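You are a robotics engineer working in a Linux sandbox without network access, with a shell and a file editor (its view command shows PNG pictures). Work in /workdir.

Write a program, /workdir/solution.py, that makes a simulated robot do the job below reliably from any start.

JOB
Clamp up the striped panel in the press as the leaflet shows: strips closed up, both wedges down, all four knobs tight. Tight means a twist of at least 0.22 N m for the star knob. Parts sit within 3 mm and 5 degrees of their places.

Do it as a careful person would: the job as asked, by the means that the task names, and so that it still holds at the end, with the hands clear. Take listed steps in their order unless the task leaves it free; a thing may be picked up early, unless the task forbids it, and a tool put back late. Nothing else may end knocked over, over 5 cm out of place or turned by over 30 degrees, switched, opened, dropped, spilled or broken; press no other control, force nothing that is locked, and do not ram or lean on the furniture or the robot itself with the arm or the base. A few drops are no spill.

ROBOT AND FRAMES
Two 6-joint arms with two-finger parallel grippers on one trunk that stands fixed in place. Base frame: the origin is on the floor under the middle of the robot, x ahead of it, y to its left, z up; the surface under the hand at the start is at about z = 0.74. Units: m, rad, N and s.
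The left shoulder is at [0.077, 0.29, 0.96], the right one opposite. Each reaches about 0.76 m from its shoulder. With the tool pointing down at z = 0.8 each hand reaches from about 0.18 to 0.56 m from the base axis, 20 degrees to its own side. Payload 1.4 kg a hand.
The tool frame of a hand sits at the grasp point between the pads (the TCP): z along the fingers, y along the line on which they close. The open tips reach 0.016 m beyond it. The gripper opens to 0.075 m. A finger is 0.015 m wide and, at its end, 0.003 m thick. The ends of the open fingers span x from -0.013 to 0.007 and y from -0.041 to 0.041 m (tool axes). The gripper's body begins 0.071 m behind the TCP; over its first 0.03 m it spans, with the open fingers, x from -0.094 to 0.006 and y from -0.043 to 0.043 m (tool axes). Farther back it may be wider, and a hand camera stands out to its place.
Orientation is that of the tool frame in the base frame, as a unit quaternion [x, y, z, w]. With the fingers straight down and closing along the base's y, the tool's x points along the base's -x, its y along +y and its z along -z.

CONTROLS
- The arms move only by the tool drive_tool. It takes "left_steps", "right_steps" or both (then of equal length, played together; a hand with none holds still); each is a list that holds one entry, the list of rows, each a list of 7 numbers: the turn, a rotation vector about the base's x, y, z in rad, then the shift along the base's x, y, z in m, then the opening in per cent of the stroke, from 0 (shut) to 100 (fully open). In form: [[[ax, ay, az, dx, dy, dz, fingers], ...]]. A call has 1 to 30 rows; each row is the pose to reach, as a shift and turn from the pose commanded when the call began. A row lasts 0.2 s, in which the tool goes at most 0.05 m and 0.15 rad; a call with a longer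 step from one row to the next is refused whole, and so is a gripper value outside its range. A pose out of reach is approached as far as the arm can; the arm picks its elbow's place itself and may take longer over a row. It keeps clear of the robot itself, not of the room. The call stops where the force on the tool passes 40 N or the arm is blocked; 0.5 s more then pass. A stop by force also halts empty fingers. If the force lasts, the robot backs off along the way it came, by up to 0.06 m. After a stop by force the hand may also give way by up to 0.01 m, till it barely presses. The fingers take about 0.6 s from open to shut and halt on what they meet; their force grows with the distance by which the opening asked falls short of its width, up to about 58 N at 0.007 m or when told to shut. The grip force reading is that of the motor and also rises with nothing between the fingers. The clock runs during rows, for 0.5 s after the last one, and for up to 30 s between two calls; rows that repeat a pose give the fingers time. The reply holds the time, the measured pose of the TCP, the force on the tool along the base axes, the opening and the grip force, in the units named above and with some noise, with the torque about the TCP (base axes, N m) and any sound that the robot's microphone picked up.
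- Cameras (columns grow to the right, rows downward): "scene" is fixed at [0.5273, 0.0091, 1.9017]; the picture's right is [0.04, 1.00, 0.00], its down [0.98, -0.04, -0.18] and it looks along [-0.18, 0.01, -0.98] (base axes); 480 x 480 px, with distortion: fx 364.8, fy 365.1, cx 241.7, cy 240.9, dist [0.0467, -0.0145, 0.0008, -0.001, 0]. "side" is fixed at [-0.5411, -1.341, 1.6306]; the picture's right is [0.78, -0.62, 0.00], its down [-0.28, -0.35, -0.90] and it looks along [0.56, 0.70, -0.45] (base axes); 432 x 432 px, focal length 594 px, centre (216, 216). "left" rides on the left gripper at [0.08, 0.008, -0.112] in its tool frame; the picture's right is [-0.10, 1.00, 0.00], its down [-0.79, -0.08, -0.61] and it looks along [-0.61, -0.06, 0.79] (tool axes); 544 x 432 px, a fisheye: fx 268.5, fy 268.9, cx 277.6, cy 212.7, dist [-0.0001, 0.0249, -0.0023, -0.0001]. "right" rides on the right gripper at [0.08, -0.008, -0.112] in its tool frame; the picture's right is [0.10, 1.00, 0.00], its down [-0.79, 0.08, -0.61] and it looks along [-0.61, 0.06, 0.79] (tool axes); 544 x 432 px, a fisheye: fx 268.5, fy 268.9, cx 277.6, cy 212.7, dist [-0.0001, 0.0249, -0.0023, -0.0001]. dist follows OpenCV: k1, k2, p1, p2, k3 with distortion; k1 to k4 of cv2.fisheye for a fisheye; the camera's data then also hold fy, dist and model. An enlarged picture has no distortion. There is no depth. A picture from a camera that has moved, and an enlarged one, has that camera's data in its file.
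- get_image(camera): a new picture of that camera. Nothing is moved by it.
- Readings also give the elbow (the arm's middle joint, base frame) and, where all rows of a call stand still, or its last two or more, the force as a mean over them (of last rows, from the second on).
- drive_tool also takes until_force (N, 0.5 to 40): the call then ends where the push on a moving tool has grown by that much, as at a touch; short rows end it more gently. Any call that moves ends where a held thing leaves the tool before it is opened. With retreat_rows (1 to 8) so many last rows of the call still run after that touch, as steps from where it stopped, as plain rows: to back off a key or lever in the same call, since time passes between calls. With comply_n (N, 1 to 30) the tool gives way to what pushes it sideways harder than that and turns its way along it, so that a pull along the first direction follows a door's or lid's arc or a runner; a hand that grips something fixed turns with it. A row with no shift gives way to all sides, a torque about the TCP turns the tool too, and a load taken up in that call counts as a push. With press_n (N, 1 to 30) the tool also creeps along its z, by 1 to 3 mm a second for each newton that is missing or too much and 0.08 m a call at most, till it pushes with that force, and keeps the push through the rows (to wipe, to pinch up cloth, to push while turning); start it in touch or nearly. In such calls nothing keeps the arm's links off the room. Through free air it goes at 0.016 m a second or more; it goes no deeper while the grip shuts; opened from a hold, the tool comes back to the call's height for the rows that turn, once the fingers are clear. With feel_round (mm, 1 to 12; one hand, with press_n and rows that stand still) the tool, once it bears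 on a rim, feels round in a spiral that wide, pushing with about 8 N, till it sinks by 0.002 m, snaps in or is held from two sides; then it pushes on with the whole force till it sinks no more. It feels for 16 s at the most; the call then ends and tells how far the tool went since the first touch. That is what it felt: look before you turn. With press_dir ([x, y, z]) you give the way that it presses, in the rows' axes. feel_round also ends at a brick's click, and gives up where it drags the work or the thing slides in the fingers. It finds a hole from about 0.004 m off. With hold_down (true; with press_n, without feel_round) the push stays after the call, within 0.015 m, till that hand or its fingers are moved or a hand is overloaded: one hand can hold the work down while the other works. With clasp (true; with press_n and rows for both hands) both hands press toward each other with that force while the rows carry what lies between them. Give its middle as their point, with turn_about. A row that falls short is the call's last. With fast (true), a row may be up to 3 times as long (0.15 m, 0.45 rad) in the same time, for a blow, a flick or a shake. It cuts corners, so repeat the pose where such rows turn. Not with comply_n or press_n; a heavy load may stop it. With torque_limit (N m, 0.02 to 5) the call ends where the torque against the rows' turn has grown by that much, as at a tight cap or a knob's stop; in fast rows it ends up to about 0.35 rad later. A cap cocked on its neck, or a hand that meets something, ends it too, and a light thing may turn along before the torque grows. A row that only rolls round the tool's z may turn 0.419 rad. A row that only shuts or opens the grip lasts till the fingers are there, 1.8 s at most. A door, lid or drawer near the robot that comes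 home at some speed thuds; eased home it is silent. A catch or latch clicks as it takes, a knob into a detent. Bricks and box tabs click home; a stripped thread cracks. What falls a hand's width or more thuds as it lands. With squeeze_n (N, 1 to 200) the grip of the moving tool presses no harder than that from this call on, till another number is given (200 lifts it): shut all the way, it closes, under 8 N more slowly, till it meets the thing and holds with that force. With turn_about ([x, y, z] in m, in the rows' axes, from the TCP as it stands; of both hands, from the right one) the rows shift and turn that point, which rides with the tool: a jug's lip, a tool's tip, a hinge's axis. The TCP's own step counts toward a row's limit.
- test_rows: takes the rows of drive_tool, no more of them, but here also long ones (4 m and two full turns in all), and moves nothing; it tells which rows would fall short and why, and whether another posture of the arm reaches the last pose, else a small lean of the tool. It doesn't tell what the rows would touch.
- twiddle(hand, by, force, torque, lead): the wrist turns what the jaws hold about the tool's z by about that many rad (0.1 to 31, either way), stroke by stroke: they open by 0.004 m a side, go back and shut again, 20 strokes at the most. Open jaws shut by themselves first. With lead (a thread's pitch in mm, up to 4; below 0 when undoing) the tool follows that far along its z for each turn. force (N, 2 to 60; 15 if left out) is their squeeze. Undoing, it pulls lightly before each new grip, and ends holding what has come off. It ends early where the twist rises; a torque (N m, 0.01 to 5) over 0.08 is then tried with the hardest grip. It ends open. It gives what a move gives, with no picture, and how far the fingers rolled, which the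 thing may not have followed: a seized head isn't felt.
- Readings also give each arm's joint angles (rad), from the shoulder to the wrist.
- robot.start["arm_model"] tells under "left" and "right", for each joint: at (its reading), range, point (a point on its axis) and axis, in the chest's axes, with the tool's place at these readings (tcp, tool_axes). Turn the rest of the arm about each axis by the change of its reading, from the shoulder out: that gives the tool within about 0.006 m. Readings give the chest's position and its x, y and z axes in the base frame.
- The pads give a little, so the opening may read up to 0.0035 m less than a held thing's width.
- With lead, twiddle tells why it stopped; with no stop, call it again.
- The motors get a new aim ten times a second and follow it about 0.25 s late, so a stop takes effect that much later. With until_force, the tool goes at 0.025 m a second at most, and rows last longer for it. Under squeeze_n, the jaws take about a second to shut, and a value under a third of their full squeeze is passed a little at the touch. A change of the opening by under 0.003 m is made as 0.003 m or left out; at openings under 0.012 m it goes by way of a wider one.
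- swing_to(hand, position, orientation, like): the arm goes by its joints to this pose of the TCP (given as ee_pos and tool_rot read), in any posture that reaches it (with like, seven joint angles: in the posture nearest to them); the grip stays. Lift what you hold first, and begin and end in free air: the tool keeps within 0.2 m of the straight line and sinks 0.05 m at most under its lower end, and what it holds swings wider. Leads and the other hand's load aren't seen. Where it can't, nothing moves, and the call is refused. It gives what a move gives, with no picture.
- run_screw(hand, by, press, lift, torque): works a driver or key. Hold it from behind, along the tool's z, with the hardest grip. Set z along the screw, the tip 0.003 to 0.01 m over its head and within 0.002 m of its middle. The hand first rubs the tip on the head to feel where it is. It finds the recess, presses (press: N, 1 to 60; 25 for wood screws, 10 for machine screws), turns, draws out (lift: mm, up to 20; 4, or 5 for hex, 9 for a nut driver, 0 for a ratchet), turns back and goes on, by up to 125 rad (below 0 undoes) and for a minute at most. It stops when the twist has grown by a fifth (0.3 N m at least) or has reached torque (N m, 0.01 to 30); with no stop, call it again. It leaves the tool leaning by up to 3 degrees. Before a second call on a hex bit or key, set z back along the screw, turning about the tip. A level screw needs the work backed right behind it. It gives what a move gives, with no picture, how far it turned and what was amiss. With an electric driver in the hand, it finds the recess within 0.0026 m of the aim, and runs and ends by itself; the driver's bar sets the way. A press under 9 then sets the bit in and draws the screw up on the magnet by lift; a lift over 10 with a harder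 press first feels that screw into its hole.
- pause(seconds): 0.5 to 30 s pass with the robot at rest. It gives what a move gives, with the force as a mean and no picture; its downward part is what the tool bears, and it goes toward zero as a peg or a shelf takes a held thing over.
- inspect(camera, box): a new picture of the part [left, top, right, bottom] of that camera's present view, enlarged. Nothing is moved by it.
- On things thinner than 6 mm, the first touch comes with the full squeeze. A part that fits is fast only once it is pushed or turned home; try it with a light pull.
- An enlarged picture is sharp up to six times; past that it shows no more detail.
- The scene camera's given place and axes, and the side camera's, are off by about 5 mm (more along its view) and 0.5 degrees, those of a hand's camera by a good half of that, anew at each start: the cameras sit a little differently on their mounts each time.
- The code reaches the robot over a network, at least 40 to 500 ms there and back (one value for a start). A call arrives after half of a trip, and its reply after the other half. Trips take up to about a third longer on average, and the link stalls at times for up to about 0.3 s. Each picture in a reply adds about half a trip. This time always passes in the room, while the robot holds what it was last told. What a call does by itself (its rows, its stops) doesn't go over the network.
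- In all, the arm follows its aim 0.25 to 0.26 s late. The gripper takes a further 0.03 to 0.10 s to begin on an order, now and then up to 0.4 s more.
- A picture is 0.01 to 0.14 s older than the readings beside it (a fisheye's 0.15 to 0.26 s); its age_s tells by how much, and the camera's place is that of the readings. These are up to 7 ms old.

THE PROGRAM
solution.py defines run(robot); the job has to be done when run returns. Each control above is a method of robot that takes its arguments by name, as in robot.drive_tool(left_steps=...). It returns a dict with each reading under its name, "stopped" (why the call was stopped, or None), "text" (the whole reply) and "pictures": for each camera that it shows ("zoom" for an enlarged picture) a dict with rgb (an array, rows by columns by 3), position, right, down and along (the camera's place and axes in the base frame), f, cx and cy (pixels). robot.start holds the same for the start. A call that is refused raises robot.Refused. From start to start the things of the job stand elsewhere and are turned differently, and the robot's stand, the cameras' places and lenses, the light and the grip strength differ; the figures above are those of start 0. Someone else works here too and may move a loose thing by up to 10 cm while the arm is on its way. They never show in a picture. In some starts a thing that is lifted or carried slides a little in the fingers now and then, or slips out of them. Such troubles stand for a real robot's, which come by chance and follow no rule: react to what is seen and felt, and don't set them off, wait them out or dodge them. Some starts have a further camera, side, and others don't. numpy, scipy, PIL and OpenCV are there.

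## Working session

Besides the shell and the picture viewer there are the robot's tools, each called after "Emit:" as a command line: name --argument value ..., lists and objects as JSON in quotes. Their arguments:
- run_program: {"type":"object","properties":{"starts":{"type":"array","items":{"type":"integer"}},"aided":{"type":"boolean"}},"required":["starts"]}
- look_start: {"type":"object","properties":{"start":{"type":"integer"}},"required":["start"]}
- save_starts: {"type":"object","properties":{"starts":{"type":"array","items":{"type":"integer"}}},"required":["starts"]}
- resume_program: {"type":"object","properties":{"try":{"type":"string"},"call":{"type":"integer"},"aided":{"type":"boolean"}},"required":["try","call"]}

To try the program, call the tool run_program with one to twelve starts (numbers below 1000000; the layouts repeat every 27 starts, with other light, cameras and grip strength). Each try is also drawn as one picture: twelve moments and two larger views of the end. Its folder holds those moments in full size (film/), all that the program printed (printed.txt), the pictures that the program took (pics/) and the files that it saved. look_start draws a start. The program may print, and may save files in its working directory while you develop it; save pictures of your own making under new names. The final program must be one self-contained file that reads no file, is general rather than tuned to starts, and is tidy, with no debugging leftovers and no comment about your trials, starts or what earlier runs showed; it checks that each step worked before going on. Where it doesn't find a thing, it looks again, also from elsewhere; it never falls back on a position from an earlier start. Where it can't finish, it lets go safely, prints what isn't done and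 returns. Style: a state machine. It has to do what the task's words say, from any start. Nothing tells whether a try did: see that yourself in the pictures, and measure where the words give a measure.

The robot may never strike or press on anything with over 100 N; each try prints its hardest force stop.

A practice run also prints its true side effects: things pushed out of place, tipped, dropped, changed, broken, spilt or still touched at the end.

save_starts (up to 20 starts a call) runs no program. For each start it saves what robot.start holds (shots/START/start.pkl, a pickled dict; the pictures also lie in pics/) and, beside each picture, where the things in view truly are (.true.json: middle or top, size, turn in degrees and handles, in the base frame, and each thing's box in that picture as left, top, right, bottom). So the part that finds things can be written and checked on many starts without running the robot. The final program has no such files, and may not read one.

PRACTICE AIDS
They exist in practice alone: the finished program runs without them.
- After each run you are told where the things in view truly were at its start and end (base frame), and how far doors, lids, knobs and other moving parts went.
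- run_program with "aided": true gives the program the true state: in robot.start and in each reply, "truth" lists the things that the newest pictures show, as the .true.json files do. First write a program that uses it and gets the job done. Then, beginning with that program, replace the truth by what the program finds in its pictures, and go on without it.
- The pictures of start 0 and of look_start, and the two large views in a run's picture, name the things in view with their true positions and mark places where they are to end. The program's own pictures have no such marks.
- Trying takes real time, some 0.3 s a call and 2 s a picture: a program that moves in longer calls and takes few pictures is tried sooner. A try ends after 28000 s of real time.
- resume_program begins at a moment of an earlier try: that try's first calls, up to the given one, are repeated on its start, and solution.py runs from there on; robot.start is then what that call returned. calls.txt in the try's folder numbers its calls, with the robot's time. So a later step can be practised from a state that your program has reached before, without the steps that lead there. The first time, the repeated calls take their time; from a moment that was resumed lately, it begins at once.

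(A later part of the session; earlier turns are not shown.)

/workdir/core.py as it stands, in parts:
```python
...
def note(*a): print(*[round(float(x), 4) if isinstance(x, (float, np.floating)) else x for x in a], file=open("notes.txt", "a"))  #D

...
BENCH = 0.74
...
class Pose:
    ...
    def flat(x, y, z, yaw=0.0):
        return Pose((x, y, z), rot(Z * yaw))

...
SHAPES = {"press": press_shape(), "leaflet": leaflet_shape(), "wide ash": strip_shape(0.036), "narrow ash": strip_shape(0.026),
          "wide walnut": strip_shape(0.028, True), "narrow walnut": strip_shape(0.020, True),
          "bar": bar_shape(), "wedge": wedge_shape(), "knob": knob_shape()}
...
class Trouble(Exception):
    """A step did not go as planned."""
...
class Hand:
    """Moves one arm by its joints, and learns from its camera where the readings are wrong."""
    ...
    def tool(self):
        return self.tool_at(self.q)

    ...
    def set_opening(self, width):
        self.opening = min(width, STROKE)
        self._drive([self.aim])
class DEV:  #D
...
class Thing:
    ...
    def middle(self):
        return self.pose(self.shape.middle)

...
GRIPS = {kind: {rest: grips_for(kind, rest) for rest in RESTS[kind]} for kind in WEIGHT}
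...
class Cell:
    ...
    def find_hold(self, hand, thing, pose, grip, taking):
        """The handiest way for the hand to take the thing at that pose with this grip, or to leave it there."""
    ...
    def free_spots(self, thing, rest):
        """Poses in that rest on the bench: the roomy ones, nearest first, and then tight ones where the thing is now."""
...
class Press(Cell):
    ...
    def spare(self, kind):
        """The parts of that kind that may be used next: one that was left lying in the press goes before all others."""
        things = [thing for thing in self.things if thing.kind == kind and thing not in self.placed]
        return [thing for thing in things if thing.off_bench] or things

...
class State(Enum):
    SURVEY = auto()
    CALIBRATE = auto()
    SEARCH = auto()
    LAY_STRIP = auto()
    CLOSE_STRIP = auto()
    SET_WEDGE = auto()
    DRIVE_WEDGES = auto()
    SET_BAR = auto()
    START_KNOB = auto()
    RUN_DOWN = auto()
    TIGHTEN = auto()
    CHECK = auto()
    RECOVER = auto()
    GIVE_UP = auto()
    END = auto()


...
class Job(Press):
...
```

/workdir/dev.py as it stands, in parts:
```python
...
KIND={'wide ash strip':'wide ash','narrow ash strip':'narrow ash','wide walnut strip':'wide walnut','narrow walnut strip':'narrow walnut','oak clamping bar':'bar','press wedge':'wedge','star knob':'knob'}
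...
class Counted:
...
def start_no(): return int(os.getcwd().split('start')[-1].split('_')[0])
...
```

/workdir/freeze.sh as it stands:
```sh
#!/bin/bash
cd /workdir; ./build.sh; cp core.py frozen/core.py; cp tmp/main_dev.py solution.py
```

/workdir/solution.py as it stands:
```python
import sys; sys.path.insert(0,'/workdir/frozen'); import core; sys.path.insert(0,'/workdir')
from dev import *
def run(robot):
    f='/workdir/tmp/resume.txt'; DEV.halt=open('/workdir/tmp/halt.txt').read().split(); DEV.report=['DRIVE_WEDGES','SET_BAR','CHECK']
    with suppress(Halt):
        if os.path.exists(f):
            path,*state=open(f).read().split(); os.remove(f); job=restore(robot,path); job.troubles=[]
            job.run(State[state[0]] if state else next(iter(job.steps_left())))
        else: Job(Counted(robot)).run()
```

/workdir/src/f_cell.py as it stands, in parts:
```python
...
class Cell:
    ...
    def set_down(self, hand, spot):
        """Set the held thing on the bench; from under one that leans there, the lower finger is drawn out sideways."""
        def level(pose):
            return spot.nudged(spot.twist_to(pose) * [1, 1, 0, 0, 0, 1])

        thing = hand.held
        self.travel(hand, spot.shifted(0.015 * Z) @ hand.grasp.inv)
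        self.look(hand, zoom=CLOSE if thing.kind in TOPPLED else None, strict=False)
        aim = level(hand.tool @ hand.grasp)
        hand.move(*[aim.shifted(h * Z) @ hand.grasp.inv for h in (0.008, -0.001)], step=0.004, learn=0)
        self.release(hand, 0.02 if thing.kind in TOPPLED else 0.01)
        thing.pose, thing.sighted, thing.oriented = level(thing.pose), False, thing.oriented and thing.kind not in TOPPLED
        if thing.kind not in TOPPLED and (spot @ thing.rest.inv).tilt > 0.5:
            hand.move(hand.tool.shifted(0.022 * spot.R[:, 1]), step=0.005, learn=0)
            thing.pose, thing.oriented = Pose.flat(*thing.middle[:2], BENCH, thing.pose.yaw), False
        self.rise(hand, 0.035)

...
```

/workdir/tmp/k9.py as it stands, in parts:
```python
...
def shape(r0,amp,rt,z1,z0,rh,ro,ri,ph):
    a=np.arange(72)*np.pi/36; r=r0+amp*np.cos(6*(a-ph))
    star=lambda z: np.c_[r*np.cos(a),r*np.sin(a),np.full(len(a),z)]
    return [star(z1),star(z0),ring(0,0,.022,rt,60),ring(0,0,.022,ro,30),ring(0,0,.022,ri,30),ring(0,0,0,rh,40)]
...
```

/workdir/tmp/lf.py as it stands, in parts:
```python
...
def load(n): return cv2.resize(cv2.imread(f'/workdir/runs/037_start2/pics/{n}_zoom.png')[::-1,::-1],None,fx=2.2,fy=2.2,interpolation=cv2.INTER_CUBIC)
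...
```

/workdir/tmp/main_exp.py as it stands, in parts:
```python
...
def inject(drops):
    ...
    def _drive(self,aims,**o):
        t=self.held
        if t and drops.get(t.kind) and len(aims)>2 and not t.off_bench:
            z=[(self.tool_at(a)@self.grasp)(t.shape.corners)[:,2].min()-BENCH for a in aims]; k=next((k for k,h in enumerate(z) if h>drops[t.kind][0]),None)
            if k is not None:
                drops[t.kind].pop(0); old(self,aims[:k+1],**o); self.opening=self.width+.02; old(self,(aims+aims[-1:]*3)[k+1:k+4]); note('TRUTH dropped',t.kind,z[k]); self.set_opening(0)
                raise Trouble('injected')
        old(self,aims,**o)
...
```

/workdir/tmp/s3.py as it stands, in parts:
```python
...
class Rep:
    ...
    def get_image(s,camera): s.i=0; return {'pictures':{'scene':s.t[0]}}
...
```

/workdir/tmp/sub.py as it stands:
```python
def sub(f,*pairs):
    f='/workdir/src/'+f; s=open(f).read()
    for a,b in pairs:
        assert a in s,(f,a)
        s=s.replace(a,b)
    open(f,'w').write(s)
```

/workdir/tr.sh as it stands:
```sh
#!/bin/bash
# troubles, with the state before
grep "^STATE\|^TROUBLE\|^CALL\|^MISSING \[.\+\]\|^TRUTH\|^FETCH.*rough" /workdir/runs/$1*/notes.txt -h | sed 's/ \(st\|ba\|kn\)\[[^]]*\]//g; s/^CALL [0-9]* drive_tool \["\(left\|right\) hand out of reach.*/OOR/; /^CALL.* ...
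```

```bash
cd /workdir/tmp; python - <<'E'
from sub import sub
sub('f_cell.py',('''Pose.flat(*thing.middle[:2], BENCH, thing.pose.yaw), False''','''Pose.flat(*(thing.middle + 0.008 * spot.R[:, 1])[:2], BENCH, thing.pose.yaw), False'''))
E
cat > main_drop.py <<'E'
import sys; sys.path.insert(0,'/workdir/frozen'); import core; sys.path.insert(0,'/workdir')
from dev import *
def inject(job,rng,steps,rows):
    old=Hand._drive; done=set()
    def _drive(self,aims,**o):
        t=self.held; k=len(job.placed)
        if t and k in steps and k not in done and len(aims)>8 and not t.off_bench:
            done.add(k); r=int(rng.integers(*rows)); r=min(r,len(aims)-4)
            old(self,aims[:r],**o); self.opening=self.width+.012; z=(self.tool@self.grasp)(t.shape.corners)[:,2].min()-BENCH; old(self,aims[r:r+3]); self.set_opening(0)
            T=job.robot.get_image(camera='scene')['truth']; T=[x for x in T if KIND.get(x['name'])==t.kind]
            note('TRUTH dropped',t.kind,'row',r,'from',z,[(x['centre'],x['tilt']) for x in T if np.linalg.norm(np.subtract(x['centre'],self.tool.p)[:2])<.2])
            raise Trouble('injected')
        old(self,aims,**o)
    Hand._drive=_drive
CFG=eval(open('/workdir/tmp/drop.txt').read())
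def run(robot):
    s=start_no(); DEV.halt=CFG['halt']; DEV.report=['DRIVE_WEDGES','SET_BAR','CHECK']
    job=Job(Counted(robot)); inject(job,np.random.default_rng(s),CFG['steps'],CFG['rows'])
    with suppress(Halt): job.run()
E
echo "dict(halt=['SET_WEDGE'],steps=range(7),rows=(1,6))" > drop.txt; cd ..; ./freeze.sh; cp tmp/main_drop.py solution.py
```

```text
(no output)
```

Emit:
run_program --starts '[270,272,274,277,280,283,286,289]' --aided true

```text
start 270: the program ran to its end; ended at 922 s after 551 calls; force stops 0; side effects: none; picture: runs/054_start270/film.png
truly, at the start (base frame, m): wide ash strip middle [0.506, 0.344, 0.749], turned 11.0 degrees; narrow walnut strip middle [0.342, 0.349, 0.749], turned -162.0 degrees; narrow ash strip middle [0.47, -0.206, 0.749], turned -1.0 degrees; wide walnut strip middle [0.393, -0.263, 0.749], turned 3.0 degrees; narrow ash strip middle [0.452, 0.236, 0.749], turned -10.0 degrees; narrow walnut strip middle [0.419, 0.16, 0.749], turned 3.0 degrees; wide ash strip middle [0.425, 0.44, 0.749], turned 179.0 degrees; press wedge middle [0.621, -0.441, 0.763], turned -93.0 degrees; oak clamping bar middle [0.467, -0.337, 0.75], turned -96.0 degrees; press wedge middle [0.311, -0.138, 0.763], turned 19.0 degrees; oak clamping bar middle [0.435, -0.394, 0.75], turned -90.0 degrees; star knob middle [0.442, -0.487, 0.751], turned -8.0 degrees; star knob middle [0.629, -0.222, 0.751], turned -93.0 degrees; star knob middle [0.327, -0.513, 0.751], turned -93.0 degrees; star knob middle [0.286, -0.456, 0.751], turned 7.0 degrees; model divider middle [0.345, -0.623, 0.8], turned -90.0 degrees
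truly, at the end (base frame, m): wide ash strip middle [0.553, -0.019, 0.781], turned -90.0 degrees; narrow walnut strip middle [0.425, -0.019, 0.781], turned 90.0 degrees; narrow ash strip middle [0.502, -0.019, 0.781], turned 90.0 degrees; wide walnut strip middle [0.475, -0.02, 0.781], turned 90.0 degrees; narrow ash strip middle [0.448, -0.02, 0.781], turned -90.0 degrees; narrow walnut strip middle [0.525, -0.02, 0.781], turned -90.0 degrees; wide ash strip middle [0.397, -0.021, 0.781], turned 90.0 degrees; press wedge middle [0.621, -0.441, 0.763], turned -93.0 degrees; oak clamping bar middle [0.467, -0.337, 0.75], turned -96.0 degrees; press wedge middle [0.311, -0.138, 0.763], turned 19.0 degrees; oak clamping bar middle [0.435, -0.394, 0.75], turned -90.0 degrees; star knob middle [0.442, -0.487, 0.751], turned -8.0 degrees; star knob middle [0.629, -0.222, 0.751], turned -93.0 degrees; star knob middle [0.327, -0.513, 0.751], turned -93.0 degrees; star knob middle [0.286, -0.456, 0.751], turned 7.0 degrees; model divider middle [0.345, -0.623, 0.8], turned -90.0 degrees

start 272: the program ran to its end; ended at 587 s after 415 calls; force stops 0; side effects: none; picture: runs/054_start272/film.png
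truly, at the start (base frame, m): wide ash strip middle [0.427, 0.334, 0.749], turned -7.0 degrees; narrow walnut strip middle [0.217, 0.394, 0.749], turned 92.0 degrees; narrow ash strip middle [0.351, -0.216, 0.749], turned 5.0 degrees; wide walnut strip middle [0.46, -0.285, 0.749], turned 1.0 degrees; narrow ash strip middle [0.378, 0.246, 0.749], turned -4.0 degrees; narrow walnut strip middle [0.475, 0.172, 0.749], turned -6.0 degrees; wide ash strip middle [0.468, 0.44, 0.749], turned 178.0 degrees; press wedge middle [0.556, -0.213, 0.763], turned 5.0 degrees; oak clamping bar middle [0.357, -0.341, 0.75], turned -93.0 degrees; press wedge middle [0.613, -0.387, 0.763], turned -123.0 degrees; oak clamping bar middle [0.385, -0.394, 0.75], turned -90.0 degrees; star knob middle [0.402, -0.547, 0.751], turned -29.0 degrees; star knob middle [0.367, -0.466, 0.751], turned 111.0 degrees; star knob middle [0.265, -0.526, 0.751], turned -79.0 degrees; star knob middle [0.607, -0.455, 0.751], turned 117.0 degrees
truly, at the end (base frame, m): wide ash strip middle [0.499, -0.021, 0.781], turned -90.0 degrees; narrow walnut strip middle [0.216, 0.393, 0.749], turned 90.0 degrees; narrow ash strip middle [0.448, -0.019, 0.781], turned 90.0 degrees; wide walnut strip middle [0.421, -0.021, 0.781], turned 90.0 degrees; narrow ash strip middle [0.394, -0.021, 0.781], turned -90.0 degrees; narrow walnut strip middle [0.471, -0.021, 0.781], turned -90.0 degrees; wide ash strip middle [0.468, 0.44, 0.749], turned 178.0 degrees; press wedge middle [0.556, -0.213, 0.763], turned 5.0 degrees; oak clamping bar middle [0.357, -0.341, 0.75], turned -93.0 degrees; press wedge middle [0.613, -0.387, 0.763], turned -123.0 degrees; oak clamping bar middle [0.385, -0.394, 0.75], turned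 -90.0 degrees; star knob middle [0.402, -0.547, 0.751], turned -29.0 degrees; star knob middle [0.367, -0.466, 0.751], turned 111.0 degrees; star knob middle [0.265, -0.526, 0.751], turned -79.0 degrees; star knob middle [0.607, -0.455, 0.751], turned 117.0 degrees; model divider middle [0.295, -0.623, 0.8], turned -90.0 degrees
not done: laying the strips, setting the wedges, pushing the wedges down, laying the bars, putting on the knobs, tightening the knobs, the last check (no way to bring a narrow walnut to its place)

start 274: the program ran to its end; ended at 690 s after 484 calls; force stops 0; side effects: none; picture: runs/054_start274/film.png
truly, at the start (base frame, m): wide ash strip middle [0.372, 0.379, 0.749], turned -17.0 degrees; narrow walnut strip middle [0.649, 0.431, 0.749], turned 172.0 degrees; narrow ash strip middle [0.439, -0.158, 0.749], turned 7.0 degrees; wide walnut strip middle [0.445, -0.229, 0.749], turned 3.0 degrees; narrow ash strip middle [0.402, 0.234, 0.749], turned 1.0 degrees; narrow walnut strip middle [0.287, 0.04, 0.749], turned 86.0 degrees; wide ash strip middle [0.53, 0.479, 0.749], turned -175.0 degrees; press wedge middle [0.694, -0.266, 0.763], turned -178.0 degrees; oak clamping bar middle [0.393, -0.299, 0.75], turned -91.0 degrees; press wedge middle [0.363, -0.462, 0.763], turned -2.0 degrees; oak clamping bar middle [0.442, -0.349, 0.75], turned -90.0 degrees; star knob middle [0.326, -0.407, 0.751], turned -108.0 degrees; star knob middle [0.683, -0.33, 0.751], turned 79.0 degrees; star knob middle [0.524, -0.428, 0.751], turned -29.0 degrees; star knob middle [0.273, -0.187, 0.751], turned -5.0 degrees; model divider middle [0.345, -0.573, 0.8], turned -90.0 degrees
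truly, at the end (base frame, m): wide ash strip middle [0.553, 0.03, 0.781], turned -90.0 degrees; narrow walnut strip middle [0.425, 0.031, 0.781], turned 90.0 degrees; narrow ash strip middle [0.502, 0.03, 0.781], turned 90.0 degrees; wide walnut strip middle [0.475, 0.03, 0.781], turned 90.0 degrees; narrow ash strip middle [0.448, 0.03, 0.781], turned -90.0 degrees; narrow walnut strip middle [0.525, 0.03, 0.781], turned 90.0 degrees; wide ash strip middle [0.397, 0.03, 0.781], turned 90.0 degrees; press wedge middle [0.694, -0.266, 0.763], turned -178.0 degrees; oak clamping bar middle [0.421, -0.308, 0.75], turned -90.0 degrees; press wedge middle [0.363, -0.462, 0.763], turned -2.0 degrees; oak clamping bar middle [0.442, -0.349, 0.75], turned -90.0 degrees; star knob middle [0.326, -0.407, 0.751], turned -108.0 degrees; star knob middle [0.683, -0.33, 0.751], turned 79.0 degrees; star knob middle [0.524, -0.428, 0.751], turned -29.0 degrees; star knob middle [0.273, -0.187, 0.751], turned -5.0 degrees; model divider middle [0.345, -0.573, 0.8], turned -90.0 degrees

start 277: the program ran to its end; ended at 692 s after 512 calls; force stops 0; side effects: none; picture: runs/054_start277/film.png
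truly, at the start (base frame, m): wide ash strip middle [0.37, 0.293, 0.749], turned 0.0 degrees; narrow walnut strip middle [0.466, 0.355, 0.749], turned 166.0 degrees; narrow ash strip middle [0.393, -0.245, 0.749], turned -8.0 degrees; wide walnut strip middle [0.255, -0.412, 0.749], turned -92.0 degrees; narrow ash strip middle [0.382, 0.235, 0.749], turned 0.0 degrees; narrow walnut strip middle [0.347, 0.168, 0.749], turned 11.0 degrees; wide ash strip middle [0.381, 0.433, 0.749], turned 179.0 degrees; press wedge middle [0.488, -0.377, 0.763], turned -51.0 degrees; oak clamping bar middle [0.566, -0.542, 0.75], turned -97.0 degrees; press wedge middle [0.637, -0.317, 0.763], turned 79.0 degrees; oak clamping bar middle [0.557, -0.346, 0.75], turned 1.0 degrees; star knob middle [0.338, -0.495, 0.751], turned -116.0 degrees; star knob middle [0.694, -0.332, 0.751], turned -52.0 degrees; star knob middle [0.34, -0.353, 0.751], turned -85.0 degrees; star knob middle [0.424, -0.315, 0.751], turned 8.0 degrees; model divider middle [0.295, -0.623, 0.8], turned -90.0 degrees
truly, at the end (base frame, m): wide ash strip middle [0.503, -0.02, 0.781], turned -90.0 degrees; narrow walnut strip middle [0.375, -0.02, 0.781], turned 90.0 degrees; narrow ash strip middle [0.398, -0.02, 0.781], turned 90.0 degrees; wide walnut strip middle [0.425, -0.02, 0.781], turned 90.0 degrees; narrow ash strip middle [0.452, -0.02, 0.781], turned -90.0 degrees; narrow walnut strip middle [0.475, -0.019, 0.781], turned -90.0 degrees; wide ash strip middle [0.347, -0.02, 0.781], turned 90.0 degrees; press wedge middle [0.488, -0.377, 0.763], turned -51.0 degrees; oak clamping bar middle [0.566, -0.542, 0.75], turned -97.0 degrees; press wedge middle [0.637, -0.317, 0.763], turned 79.0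 degrees; oak clamping bar middle [0.557, -0.346, 0.75], turned 1.0 degrees; star knob middle [0.338, -0.495, 0.751], turned -116.0 degrees; star knob middle [0.694, -0.332, 0.751], turned -52.0 degrees; star knob middle [0.34, -0.353, 0.751], turned -85.0 degrees; star knob middle [0.424, -0.315, 0.751], turned 8.0 degrees; model divider middle [0.295, -0.623, 0.8], turned -90.0 degrees

start 280: the program ran to its end; ended at 398 s after 240 calls; force stops 0; side effects: none; picture: runs/054_start280/film.png
truly, at the start (base frame, m): wide ash strip middle [0.324, 0.386, 0.749], turned 1.0 degrees; narrow walnut strip middle [0.39, 0.262, 0.749], turned -180.0 degrees; narrow ash strip middle [0.448, -0.103, 0.749], turned -1.0 degrees; wide walnut strip middle [0.401, -0.171, 0.749], turned 3.0 degrees; narrow ash strip middle [0.36, 0.312, 0.749], turned 2.0 degrees; narrow walnut strip middle [0.419, 0.438, 0.749], turned -2.0 degrees; wide ash strip middle [0.51, 0.495, 0.749], turned -177.0 degrees; press wedge middle [0.675, -0.257, 0.763], turned -12.0 degrees; oak clamping bar middle [0.351, -0.232, 0.75], turned -92.0 degrees; press wedge middle [0.319, -0.366, 0.763], turned -28.0 degrees; oak clamping bar middle [0.335, -0.289, 0.75], turned -94.0 degrees; star knob middle [0.387, -0.462, 0.751], turned 21.0 degrees; star knob middle [0.505, -0.298, 0.751], turned -93.0 degrees; star knob middle [0.259, -0.45, 0.751], turned 89.0 degrees; star knob middle [0.574, -0.25, 0.751], turned -146.0 degrees; model divider middle [0.295, -0.523, 0.8], turned -90.0 degrees
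truly, at the end (base frame, m): wide ash strip middle [0.497, 0.08, 0.781], turned -90.0 degrees; narrow walnut strip middle [0.4, 0.286, 0.749], turned -178.0 degrees; narrow ash strip middle [0.451, -0.135, 0.753], turned 5.0 degrees; wide walnut strip middle [0.401, -0.171, 0.749], turned 3.0 degrees; narrow ash strip middle [0.36, 0.314, 0.749], turned 2.0 degrees; narrow walnut strip middle [0.469, 0.081, 0.781], turned -90.0 degrees; wide ash strip middle [0.51, 0.495, 0.749], turned -177.0 degrees; press wedge middle [0.675, -0.257, 0.763], turned -12.0 degrees; oak clamping bar middle [0.351, -0.232, 0.75], turned -92.0 degrees; press wedge middle [0.319, -0.366, 0.763], turned -28.0 degrees; oak clamping bar middle [0.335, -0.289, 0.75], turned -94.0 degrees; star knob middle [0.387, -0.462, 0.751], turned 21.0 degrees; star knob middle [0.505, -0.298, 0.751], turned -93.0 degrees; star knob middle [0.259, -0.45, 0.751], turned 89.0 degrees; star knob middle [0.574, -0.25, 0.751], turned -146.0 degrees; model divider middle [0.295, -0.523, 0.8], turned -90.0 degrees
not done: laying the strips, setting the wedges, pushing the wedges down, laying the bars, putting on the knobs, tightening the knobs, the last check (no way to bring a narrow ash to its place)

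start 283: the program ran to its end; ended at 793 s after 552 calls; force stops 0; side effects: none; picture: runs/054_start283/film.png
truly, at the start (base frame, m): wide ash strip middle [0.41, 0.301, 0.749], turned 2.0 degrees; narrow walnut strip middle [0.33, 0.38, 0.749], turned -178.0 degrees; narrow ash strip middle [0.38, -0.198, 0.749], turned -1.0 degrees; wide walnut strip middle [0.36, -0.268, 0.749], turned -6.0 degrees; narrow ash strip middle [0.467, 0.234, 0.749], turned 2.0 degrees; narrow walnut strip middle [0.453, 0.182, 0.749], turned 2.0 degrees; wide ash strip middle [0.377, 0.433, 0.749], turned 179.0 degrees; press wedge middle [0.58, -0.119, 0.763], turned -168.0 degrees; oak clamping bar middle [0.371, -0.334, 0.75], turned -89.0 degrees; press wedge middle [0.573, -0.217, 0.763], turned 90.0 degrees; oak clamping bar middle [0.424, -0.426, 0.75], turned -91.0 degrees; star knob middle [0.516, -0.486, 0.751], turned 46.0 degrees; star knob middle [0.713, -0.306, 0.751], turned -115.0 degrees; star knob middle [0.332, -0.477, 0.751], turned 79.0 degrees; star knob middle [0.45, -0.499, 0.751], turned 60.0 degrees; model divider middle [0.295, -0.623, 0.8], turned -90.0 degrees
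truly, at the end (base frame, m): wide ash strip middle [0.504, -0.02, 0.781], turned -90.0 degrees; narrow walnut strip middle [0.376, -0.02, 0.781], turned 90.0 degrees; narrow ash strip middle [0.399, -0.019, 0.781], turned 90.0 degrees; wide walnut strip middle [0.426, -0.02, 0.781], turned 90.0 degrees; narrow ash strip middle [0.453, -0.02, 0.781], turned -90.0 degrees; narrow walnut strip middle [0.476, -0.019, 0.781], turned -90.0 degrees; wide ash strip middle [0.348, -0.019, 0.781], turned 90.0 degrees; press wedge middle [0.58, -0.119, 0.763], turned -168.0 degrees; oak clamping bar middle [0.371, -0.334, 0.75], turned -89.0 degrees; press wedge middle [0.573, -0.217, 0.763], turned 90.0 degrees; oak clamping bar middle [0.424, -0.426, 0.75], turned -91.0 degrees; star knob middle [0.516, -0.486, 0.751], turned 46.0 degrees; star knob middle [0.713, -0.306, 0.751], turned -115.0 degrees; star knob middle [0.332, -0.477, 0.751], turned 79.0 degrees; star knob middle [0.45, -0.499, 0.751], turned 60.0 degrees; model divider middle [0.295, -0.623, 0.8], turned -90.0 degrees

start 286: the program ran to its end; ended at 953 s after 587 calls; force stops 0; side effects: none; picture: runs/054_start286/film.png
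truly, at the start (base frame, m): wide ash strip middle [0.534, 0.247, 0.749], turned 1.0 degrees; narrow walnut strip middle [0.634, 0.324, 0.749], turned 177.0 degrees; narrow ash strip middle [0.561, -0.282, 0.749], turned -3.0 degrees; wide walnut strip middle [0.507, -0.338, 0.749], turned 1.0 degrees; narrow ash strip middle [0.508, 0.189, 0.749], turned -3.0 degrees; narrow walnut strip middle [0.623, 0.115, 0.749], turned -175.0 degrees; wide ash strip middle [0.479, 0.399, 0.749], turned -180.0 degrees; press wedge middle [0.75, -0.149, 0.763], turned 171.0 degrees; oak clamping bar middle [0.578, -0.397, 0.75], turned -91.0 degrees; press wedge middle [0.395, -0.141, 0.763], turned 83.0 degrees; oak clamping bar middle [0.551, -0.461, 0.75], turned -93.0 degrees; star knob middle [0.705, -0.594, 0.751], turned 164.0 degrees; star knob middle [0.36, -0.244, 0.751], turned 104.0 degrees; star knob middle [0.45, -0.59, 0.751], turned 45.0 degrees; star knob middle [0.619, -0.553, 0.751], turned -5.0 degrees; model divider middle [0.445, -0.673, 0.8], turned -90.0 degrees
truly, at the end (base frame, m): wide ash strip middle [0.655, -0.071, 0.781], turned -90.0 degrees; narrow walnut strip middle [0.627, -0.07, 0.781], turned 90.0 degrees; narrow ash strip middle [0.604, -0.07, 0.781], turned 90.0 degrees; wide walnut strip middle [0.577, -0.07, 0.781], turned 90.0 degrees; narrow ash strip middle [0.55, -0.07, 0.781], turned -90.0 degrees; narrow walnut strip middle [0.527, -0.07, 0.781], turned 90.0 degrees; wide ash strip middle [0.499, -0.069, 0.781], turned 90.0 degrees; press wedge middle [0.75, -0.149, 0.763], turned 171.0 degrees; oak clamping bar middle [0.578, -0.397, 0.75], turned -91.0 degrees; press wedge middle [0.395, -0.141, 0.763], turned 83.0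 degrees; oak clamping bar middle [0.551, -0.461, 0.75], turned -93.0 degrees; star knob middle [0.705, -0.594, 0.751], turned 164.0 degrees; star knob middle [0.36, -0.244, 0.751], turned 104.0 degrees; star knob middle [0.45, -0.59, 0.751], turned 45.0 degrees; star knob middle [0.619, -0.553, 0.751], turned -5.0 degrees

start 289: the program ran to its end; ended at 834 s after 516 calls; force stops 0; side effects: none; picture: runs/054_start289/film.png
truly, at the start (base frame, m): wide ash strip middle [0.448, 0.239, 0.749], turned 3.0 degrees; narrow walnut strip middle [0.633, 0.31, 0.749], turned 2.0 degrees; narrow ash strip middle [0.471, -0.25, 0.749], turned 3.0 degrees; wide walnut strip middle [0.494, -0.316, 0.749], turned -1.0 degrees; narrow ash strip middle [0.482, 0.185, 0.749], turned 0.0 degrees; narrow walnut strip middle [0.516, 0.12, 0.749], turned -2.0 degrees; wide ash strip middle [0.42, 0.389, 0.749], turned -174.0 degrees; press wedge middle [0.587, -0.563, 0.763], turned 39.0 degrees; oak clamping bar middle [0.455, -0.388, 0.75], turned -84.0 degrees; press wedge middle [0.63, -0.26, 0.763], turned 14.0 degrees; oak clamping bar middle [0.501, -0.452, 0.75], turned -88.0 degrees; star knob middle [0.429, -0.572, 0.751], turned 99.0 degrees; star knob middle [0.352, -0.583, 0.751], turned 164.0 degrees; star knob middle [0.502, -0.549, 0.751], turned 69.0 degrees; star knob middle [0.757, -0.318, 0.751], turned 64.0 degrees
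truly, at the end (base frame, m): wide ash strip middle [0.604, -0.07, 0.781], turned -90.0 degrees; narrow walnut strip middle [0.476, -0.069, 0.781], turned -90.0 degrees; narrow ash strip middle [0.553, -0.069, 0.781], turned 90.0 degrees; wide walnut strip middle [0.526, -0.069, 0.781], turned 90.0 degrees; narrow ash strip middle [0.499, -0.069, 0.781], turned -90.0 degrees; narrow walnut strip middle [0.576, -0.07, 0.781], turned -90.0 degrees; wide ash strip middle [0.448, -0.07, 0.781], turned 90.0 degrees; press wedge middle [0.587, -0.563, 0.763], turned 39.0 degrees; oak clamping bar middle [0.455, -0.388, 0.75], turned -84.0 degrees; press wedge middle [0.63, -0.26, 0.763], turned 14.0 degrees; oak clamping bar middle [0.501, -0.452, 0.75], turned -88.0 degrees; star knob middle [0.429, -0.572, 0.751], turned 99.0 degrees; star knob middle [0.352, -0.583, 0.751], turned 164.0 degrees; star knob middle [0.502, -0.549, 0.751], turned 69.0 degrees; star knob middle [0.757, -0.318, 0.751], turned 64.0 degrees; model divider middle [0.395, -0.673, 0.8], turned -90.0 degrees
```

```bash
cd /workdir; for s in 270 272 274 277 280 283 286 289; do echo == $s; ./tr.sh 054_start$s 190 | grep -v injected | sed 's/LAY_STRIP //; s/TRUTH dropped //'; done
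```

```text
== 270
34: CALL 59 drive_tool ['heard: thud']
34: wide ash row 3 from 0.0902 [([0.505, 0.339, 0.749], 0), ([0.425, 0.44, 0.749], 0)]
119: narrow walnut row 2 from 0.0636 [([0.419, 0.161, 0.749], 0)]
149: TROUBLE a narrow walnut has been moved
196: CALL 208 drive_tool ['heard: thud']
196: narrow ash row 4 from 0.1148 [([0.472, -0.207, 0.749], 0)]
258: wide walnut row 5 from 0.0838 [([0.419, -0.222, 0.749], 0)]
316: narrow ash row 5 from 0.0887 [([0.496, -0.019, 0.781], 0), ([0.466, 0.185, 0.749], 0)]
347: TROUBLE the left arm stopped: the held thing left the tool
401: narrow walnut row 3 from 0.0568 [([0.363, 0.327, 0.749], 0)]
459: CALL 475 drive_tool ['heard: thud']
459: wide ash row 4 from 0.0868 [([0.438, 0.406, 0.758], 90)]
SET_WEDGE 548: TRUTH 
== 272
34: wide ash row 1 from 0.0462 [([0.426, 0.333, 0.749], 0), ([0.468, 0.44, 0.749], 0)]
117: CALL 128 drive_tool ['heard: thud']
117: narrow walnut row 3 from 0.0912 [([0.476, 0.171, 0.749], 0)]
172: narrow ash row 1 from 0.0453 [([0.351, -0.22, 0.749], 0)]
232: wide walnut row 2 from 0.0695 [([0.459, -0.285, 0.749], 0)]
287: narrow ash row 2 from 0.0657 [([0.377, 0.246, 0.749], 0)]
346: CALL 357 drive_tool ['heard: thud']
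346: narrow walnut row 4 from 0.1159 [([0.216, 0.393, 0.749], 0)]
375: TROUBLE no way to bring a narrow walnut to its place
385: TROUBLE no way to bring a narrow walnut to its place
395: TROUBLE no way to bring a narrow walnut to its place
405: TROUBLE no way to bring a narrow walnut to its place
415: TROUBLE no way to bring a narrow walnut to its place
== 274
36: wide ash row 3 from 0.0576 [([0.391, 0.356, 0.749], 0)]
117: narrow walnut row 5 from 0.1153 [([0.279, 0.04, 0.749], 180)]
176: narrow ash row 1 from 0.0459 [([0.437, -0.152, 0.749], 0)]
236: wide walnut row 2 from 0.064 [([0.444, -0.229, 0.749], 0)]
291: narrow ash row 1 from 0.0454 [([0.403, 0.233, 0.749], 0)]
352: narrow walnut row 3 from 0.0853 [([0.637, 0.426, 0.749], 0)]
417: wide ash row 2 from 0.0681 [([0.529, 0.479, 0.749], 0)]
SET_WEDGE 481: TRUTH 
== 277
34: wide ash row 1 from 0.0414 [([0.373, 0.295, 0.749], 0)]
112: narrow walnut row 3 from 0.0847 [([0.347, 0.167, 0.749], 0)]
170: narrow ash row 4 from 0.0862 [([0.389, 0.211, 0.749], 0)]
229: wide walnut row 2 from 0.0651 [([0.252, -0.411, 0.749], 0)]
289: narrow ash row 1 from 0.047 [([0.394, -0.245, 0.749], 0)]
347: TROUBLE a narrow walnut has been moved
369: CALL 380 drive_tool ['heard: thud']
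369: narrow walnut row 3 from 0.0899 [([0.467, 0.35, 0.749], 0)]
395: TROUBLE a narrow walnut has been moved
444: wide ash row 3 from 0.0847 [([0.382, 0.43, 0.749], 0)]
SET_WEDGE 509: TRUTH 
== 280
37: wide ash row 2 from 0.0564 [([0.324, 0.386, 0.749], 0)]
116: narrow walnut row 5 from 0.0843 [([0.4, 0.286, 0.749], 180)]
172: CALL 185 drive_tool ['heard: thud']
172: narrow ash row 3 from 0.0914 [([0.451, -0.135, 0.753], 90)]
200: TROUBLE no way to bring a narrow ash to its place
210: TROUBLE no way to bring a narrow ash to its place
220: TROUBLE no way to bring a narrow ash to its place
230: TROUBLE no way to bring a narrow ash to its place
240: TROUBLE no way to bring a narrow ash to its place
== 283
34: wide ash row 1 from 0.0474 [([0.41, 0.302, 0.749], 0), ([0.377, 0.433, 0.749], 0)]
114: CALL 125 drive_tool ['heard: thud']
114: narrow walnut row 4 from 0.1137 [([0.45, 0.182, 0.749], 0)]
171: CALL 182 drive_tool ['heard: thud']
171: narrow ash row 4 from 0.1137 [([0.465, 0.236, 0.749], 0)]
226: wide walnut row 2 from 0.0635 [([0.363, -0.271, 0.749], 0)]
287: TROUBLE the right arm stopped: the held thing left the tool
307: TROUBLE the right arm stopped: the held thing left the tool
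360: TROUBLE the left arm stopped: the held thing left the tool
388: TROUBLE the narrow walnut is not where it was expected
441: wide ash row 2 from 0.0648 [([0.376, 0.434, 0.749], 0)]
471: TROUBLE the left arm stopped: the held thing left the tool
SET_WEDGE 549: TRUTH 
== 286
31: wide ash row 2 from 0.0681 [([0.532, 0.247, 0.749], 0), ([0.479, 0.399, 0.749], 0)]
120: narrow walnut row 3 from 0.0859 [([0.629, 0.325, 0.749], 0), ([0.623, 0.115, 0.749], 0)]
182: narrow ash row 2 from 0.0603 [([0.56, -0.281, 0.749], 0)]
242: TROUBLE a wide walnut has been moved
258: CALL 269 drive_tool ['heard: thud']
258: wide walnut row 4 from 0.0811 [([0.47, -0.314, 0.749], 0)]
316: CALL 330 drive_tool ['heard: thud']
316: narrow ash row 4 from 0.1148 [([0.509, 0.189, 0.749], 0)]
348: TROUBLE the left arm stopped: the held thing left the tool
406: TROUBLE the narrow walnut is not seen in the fingers
406: TROUBLE the right arm stopped: the held thing left the tool
439: narrow walnut row 1 from 0.0431 [([0.621, -0.07, 0.781], 0), ([0.618, 0.111, 0.749], 0)]
511: CALL 528 drive_tool ['heard: thud']
511: wide ash row 5 from 0.0693 [([0.512, 0.343, 0.749], 0)]
SET_WEDGE 584: TRUTH 
== 289
35: CALL 57 drive_tool ['heard: thud']
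35: wide ash row 4 from 0.1164 [([0.449, 0.238, 0.749], 0)]
113: CALL 127 drive_tool ['heard: thud']
113: narrow walnut row 5 from 0.1314 [([0.515, 0.119, 0.749], 0)]
176: narrow ash row 2 from 0.0626 [([0.472, -0.252, 0.749], 0)]
234: wide walnut row 1 from 0.0419 [([0.495, -0.316, 0.749], 0)]
290: CALL 303 drive_tool ['heard: thud']
290: narrow ash row 5 from 0.0978 [([0.547, -0.069, 0.781], 0), ([0.486, 0.158, 0.749], 0)]
352: narrow walnut row 2 from 0.0623 [([0.63, 0.312, 0.749], 0)]
420: TROUBLE the left arm stopped: the held thing left the tool
449: wide ash row 2 from 0.0647 [([0.415, 0.388, 0.749], 0)]
SET_WEDGE 512: TRUTH 
```

```bash
cd /workdir; grep "FETCH" runs/054_start272/notes.txt | tail -2; cd tmp; cat > p5.py <<'E'
import sys,pickle,time; sys.path.insert(0,'/workdir')
from dev import *
job,n,_=pickle.load(open(sys.argv[1],'rb'))
for t in job.things: t.shape=SHAPES.get(t.kind,t.shape); t.misses=0
kind=sys.argv[2]
print([(t.kind,np.round(t.pose.p[:2],3).tolist(),round(np.degrees(t.pose.yaw)),round(t.pose.tilt,2)) for t in job.things if t not in job.placed])
for t in job.spare(kind):
  print(t.pose.p,t.pose.tilt)
  hs=[h for g in GRIPS[kind][t.rest] for hand in job.hands if (h:=job.find_hold(hand,t,t.pose,g,True))]
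  print(len(hs),[(h.hand.name,h.grip.lean,round(h.total,1)) for h in hs[:10]])
  print('spots',len(list(job.free_spots(t,t.rest))))
E
python p5.py ../runs/054_start272/ck_375.pkl "narrow walnut";python p5.py ../runs/054_start272/ck_346.pkl "narrow walnut"; python p5.py ../runs/054_start280/ck_200.pkl "narrow ash"; cat ../src/b_kin.py | head -40
```

```text
FETCH narrow ash left lean 0.15  cost 0 0 [0.37 0.25 0.74] 0.0 direct
FETCH narrow walnut left lean 0.3  cost 15.2 0 [0.21 0.39 0.74] 0.0 direct
[('press', [0.412, -0.021], 0, 0.0), ('leaflet', [0.653, -0.045], -3, 0.0), ('bar', [0.381, -0.396], 0, 0.0), ('bar', [0.353, -0.343], 177, 0.0), ('wide ash', [0.466, 0.44], 178, 0.0), ('narrow walnut', [0.212, 0.393], 90, 0.0), ('knob', [0.398, -0.549], 2, 0.0), ('knob', [0.26, -0.528], 7, 0.0), ('knob', [0.603, -0.457], 24, 0.0), ('knob', [0.363, -0.468], 13, 0.0), ('wedge', [0.553, -0.214], 94, 0.0), ('wedge', [0.61, -0.389], -33, 0.0), ('stranger', [0.0, 0.0], 0, 0.0), ('stranger', [0.0, 0.0], 0, 0.0), ('stranger', [0.0, 0.0], 0, 0.0)]
[0.21 0.39 0.74] 0.0
0 []
spots 33
[('press', [0.412, -0.021], 0, 0.0), ('leaflet', [0.653, -0.045], -3, 0.0), ('bar', [0.381, -0.396], 0, 0.0), ('bar', [0.352, -0.342], 177, 0.0), ('wide ash', [0.465, 0.439], 178, 0.0), ('narrow walnut', [0.214, 0.394], 92, 0.0), ('knob', [0.398, -0.549], 2, 0.0), ('knob', [0.26, -0.528], 8, 0.0), ('knob', [0.363, -0.468], 19, 0.0), ('knob', [0.603, -0.457], 21, 0.0), ('wedge', [0.553, -0.214], 94, 0.0), ('wedge', [0.61, -0.389], -33, 0.0), ('stranger', [0.0, 0.0], 0, 0.0), ('stranger', [0.0, 0.0], 0, 0.0), ('stranger', [0.0, 0.0], 0, 0.0)]
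[0.21 0.39 0.74] 0.0
6 [('left', 0.3, 15.7), ('left', 0.45, 16.7), ('left', 0.3, 17.2), ('left', 0.45, 18.2), ('left', 0.3, 19.7), ('left', 0.45, 20.7)]
spots 32
[('press', [0.426, 0.088], 0, 0.0), ('leaflet', [0.642, 0.068], -6, 0.0), ('bar', [0.361, -0.224], 178, 0.0), ('bar', [0.345, -0.281], 176, 0.0), ('narrow walnut', [0.411, 0.294], 2, 0.0), ('wide ash', [0.523, 0.504], 3, 0.0), ('wide walnut', [0.412, -0.163], 3, 0.0), ('narrow ash', [0.371, 0.323], 2, 0.0), ('narrow ash', [0.463, -0.132], 5, 0.0), ('knob', [0.585, -0.243], -1, 0.0), ('knob', [0.268, -0.442], -2, 0.0), ('knob', [0.396, -0.454], -9, 0.0), ('knob', [0.515, -0.291], -4, 0.0), ('wedge', [0.328, -0.358], 62, 0.0), ('wedge', [0.687, -0.25], 78, 0.0), ('stranger', [0.0, 0.0], 0, 0.0), ('stranger', [0.0, 0.0], 0, 0.0)]
[0.37 0.32 0.74] 0.0
0 []
spots 31
[ 0.46 -0.13  0.74] 0.0
0 []
spots 25


# ---------------------------------------------------------------- kinematics

SIDE = {"left": 1, "right": -1}
SHOULDER_X, SHOULDER_Y, SHOULDER_Z, SHOULDER_OUT = 0.06, 0.30, 0.96, 0.02
UPPER_ARM, FOREARM, WRIST, HAND = 0.264, np.array([0.245, 0, 0.06]), 0.074, np.array([0.1664, 0, -0.044])
FLANGE_TO_TOOL = np.array([[0, 0, 1.0], [0, 1, 0], [-1, 0, 0]])
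JOINT_LOW = np.array([-2.4, -1.4, 0.42, -1.48, 0.10, -2.0])
JOINT_HIGH = np.array([2.4, 2.0, 2.9, 1.48, 3.04, 2.0])


def shoulder(side):
    return np.array([SHOULDER_X, side * SHOULDER_Y, SHOULDER_Z])


def bearing(side, point):
    """The heading from the shoulder to the point."""
    return np.arctan2(*(point - shoulder(side))[1::-1])


def chain(side, q):
    """The tool's pose, and a point on and the axis of each of the six joints."""
    R1 = rot(-side * q[0] * Z)
    R2 = R1 @ rot(q[1] * Y)
    R3 = R2 @ rot((q[2] - np.pi / 2) * Y)
    R4 = R3 @ rot(q[3] * Y)
    R5 = R4 @ rot(side * (q[4] - np.pi / 2) * Z)
    R6 = R5 @ rot(-side * q[5] * X)
    points = np.cumsum([shoulder(side), R1[:, 0] * SHOULDER_OUT, R2[:, 2] * UPPER_ARM, R3 @ FOREARM, R4[:, 0] * WRIST, 0 * X], 0)
    axes = np.array([-side * Z, R1[:, 1], R1[:, 1], R1[:, 1], side * R4[:, 2], -side * R5[:, 0]])
    return Pose(points[5] + R6 @ HAND, R6 @ FLANGE_TO_TOOL), points, axes


def forward(side, q):
    return chain(side, q)[0]


def jacobian(side, q):
    tool, points, axes = chain(side, q)
```

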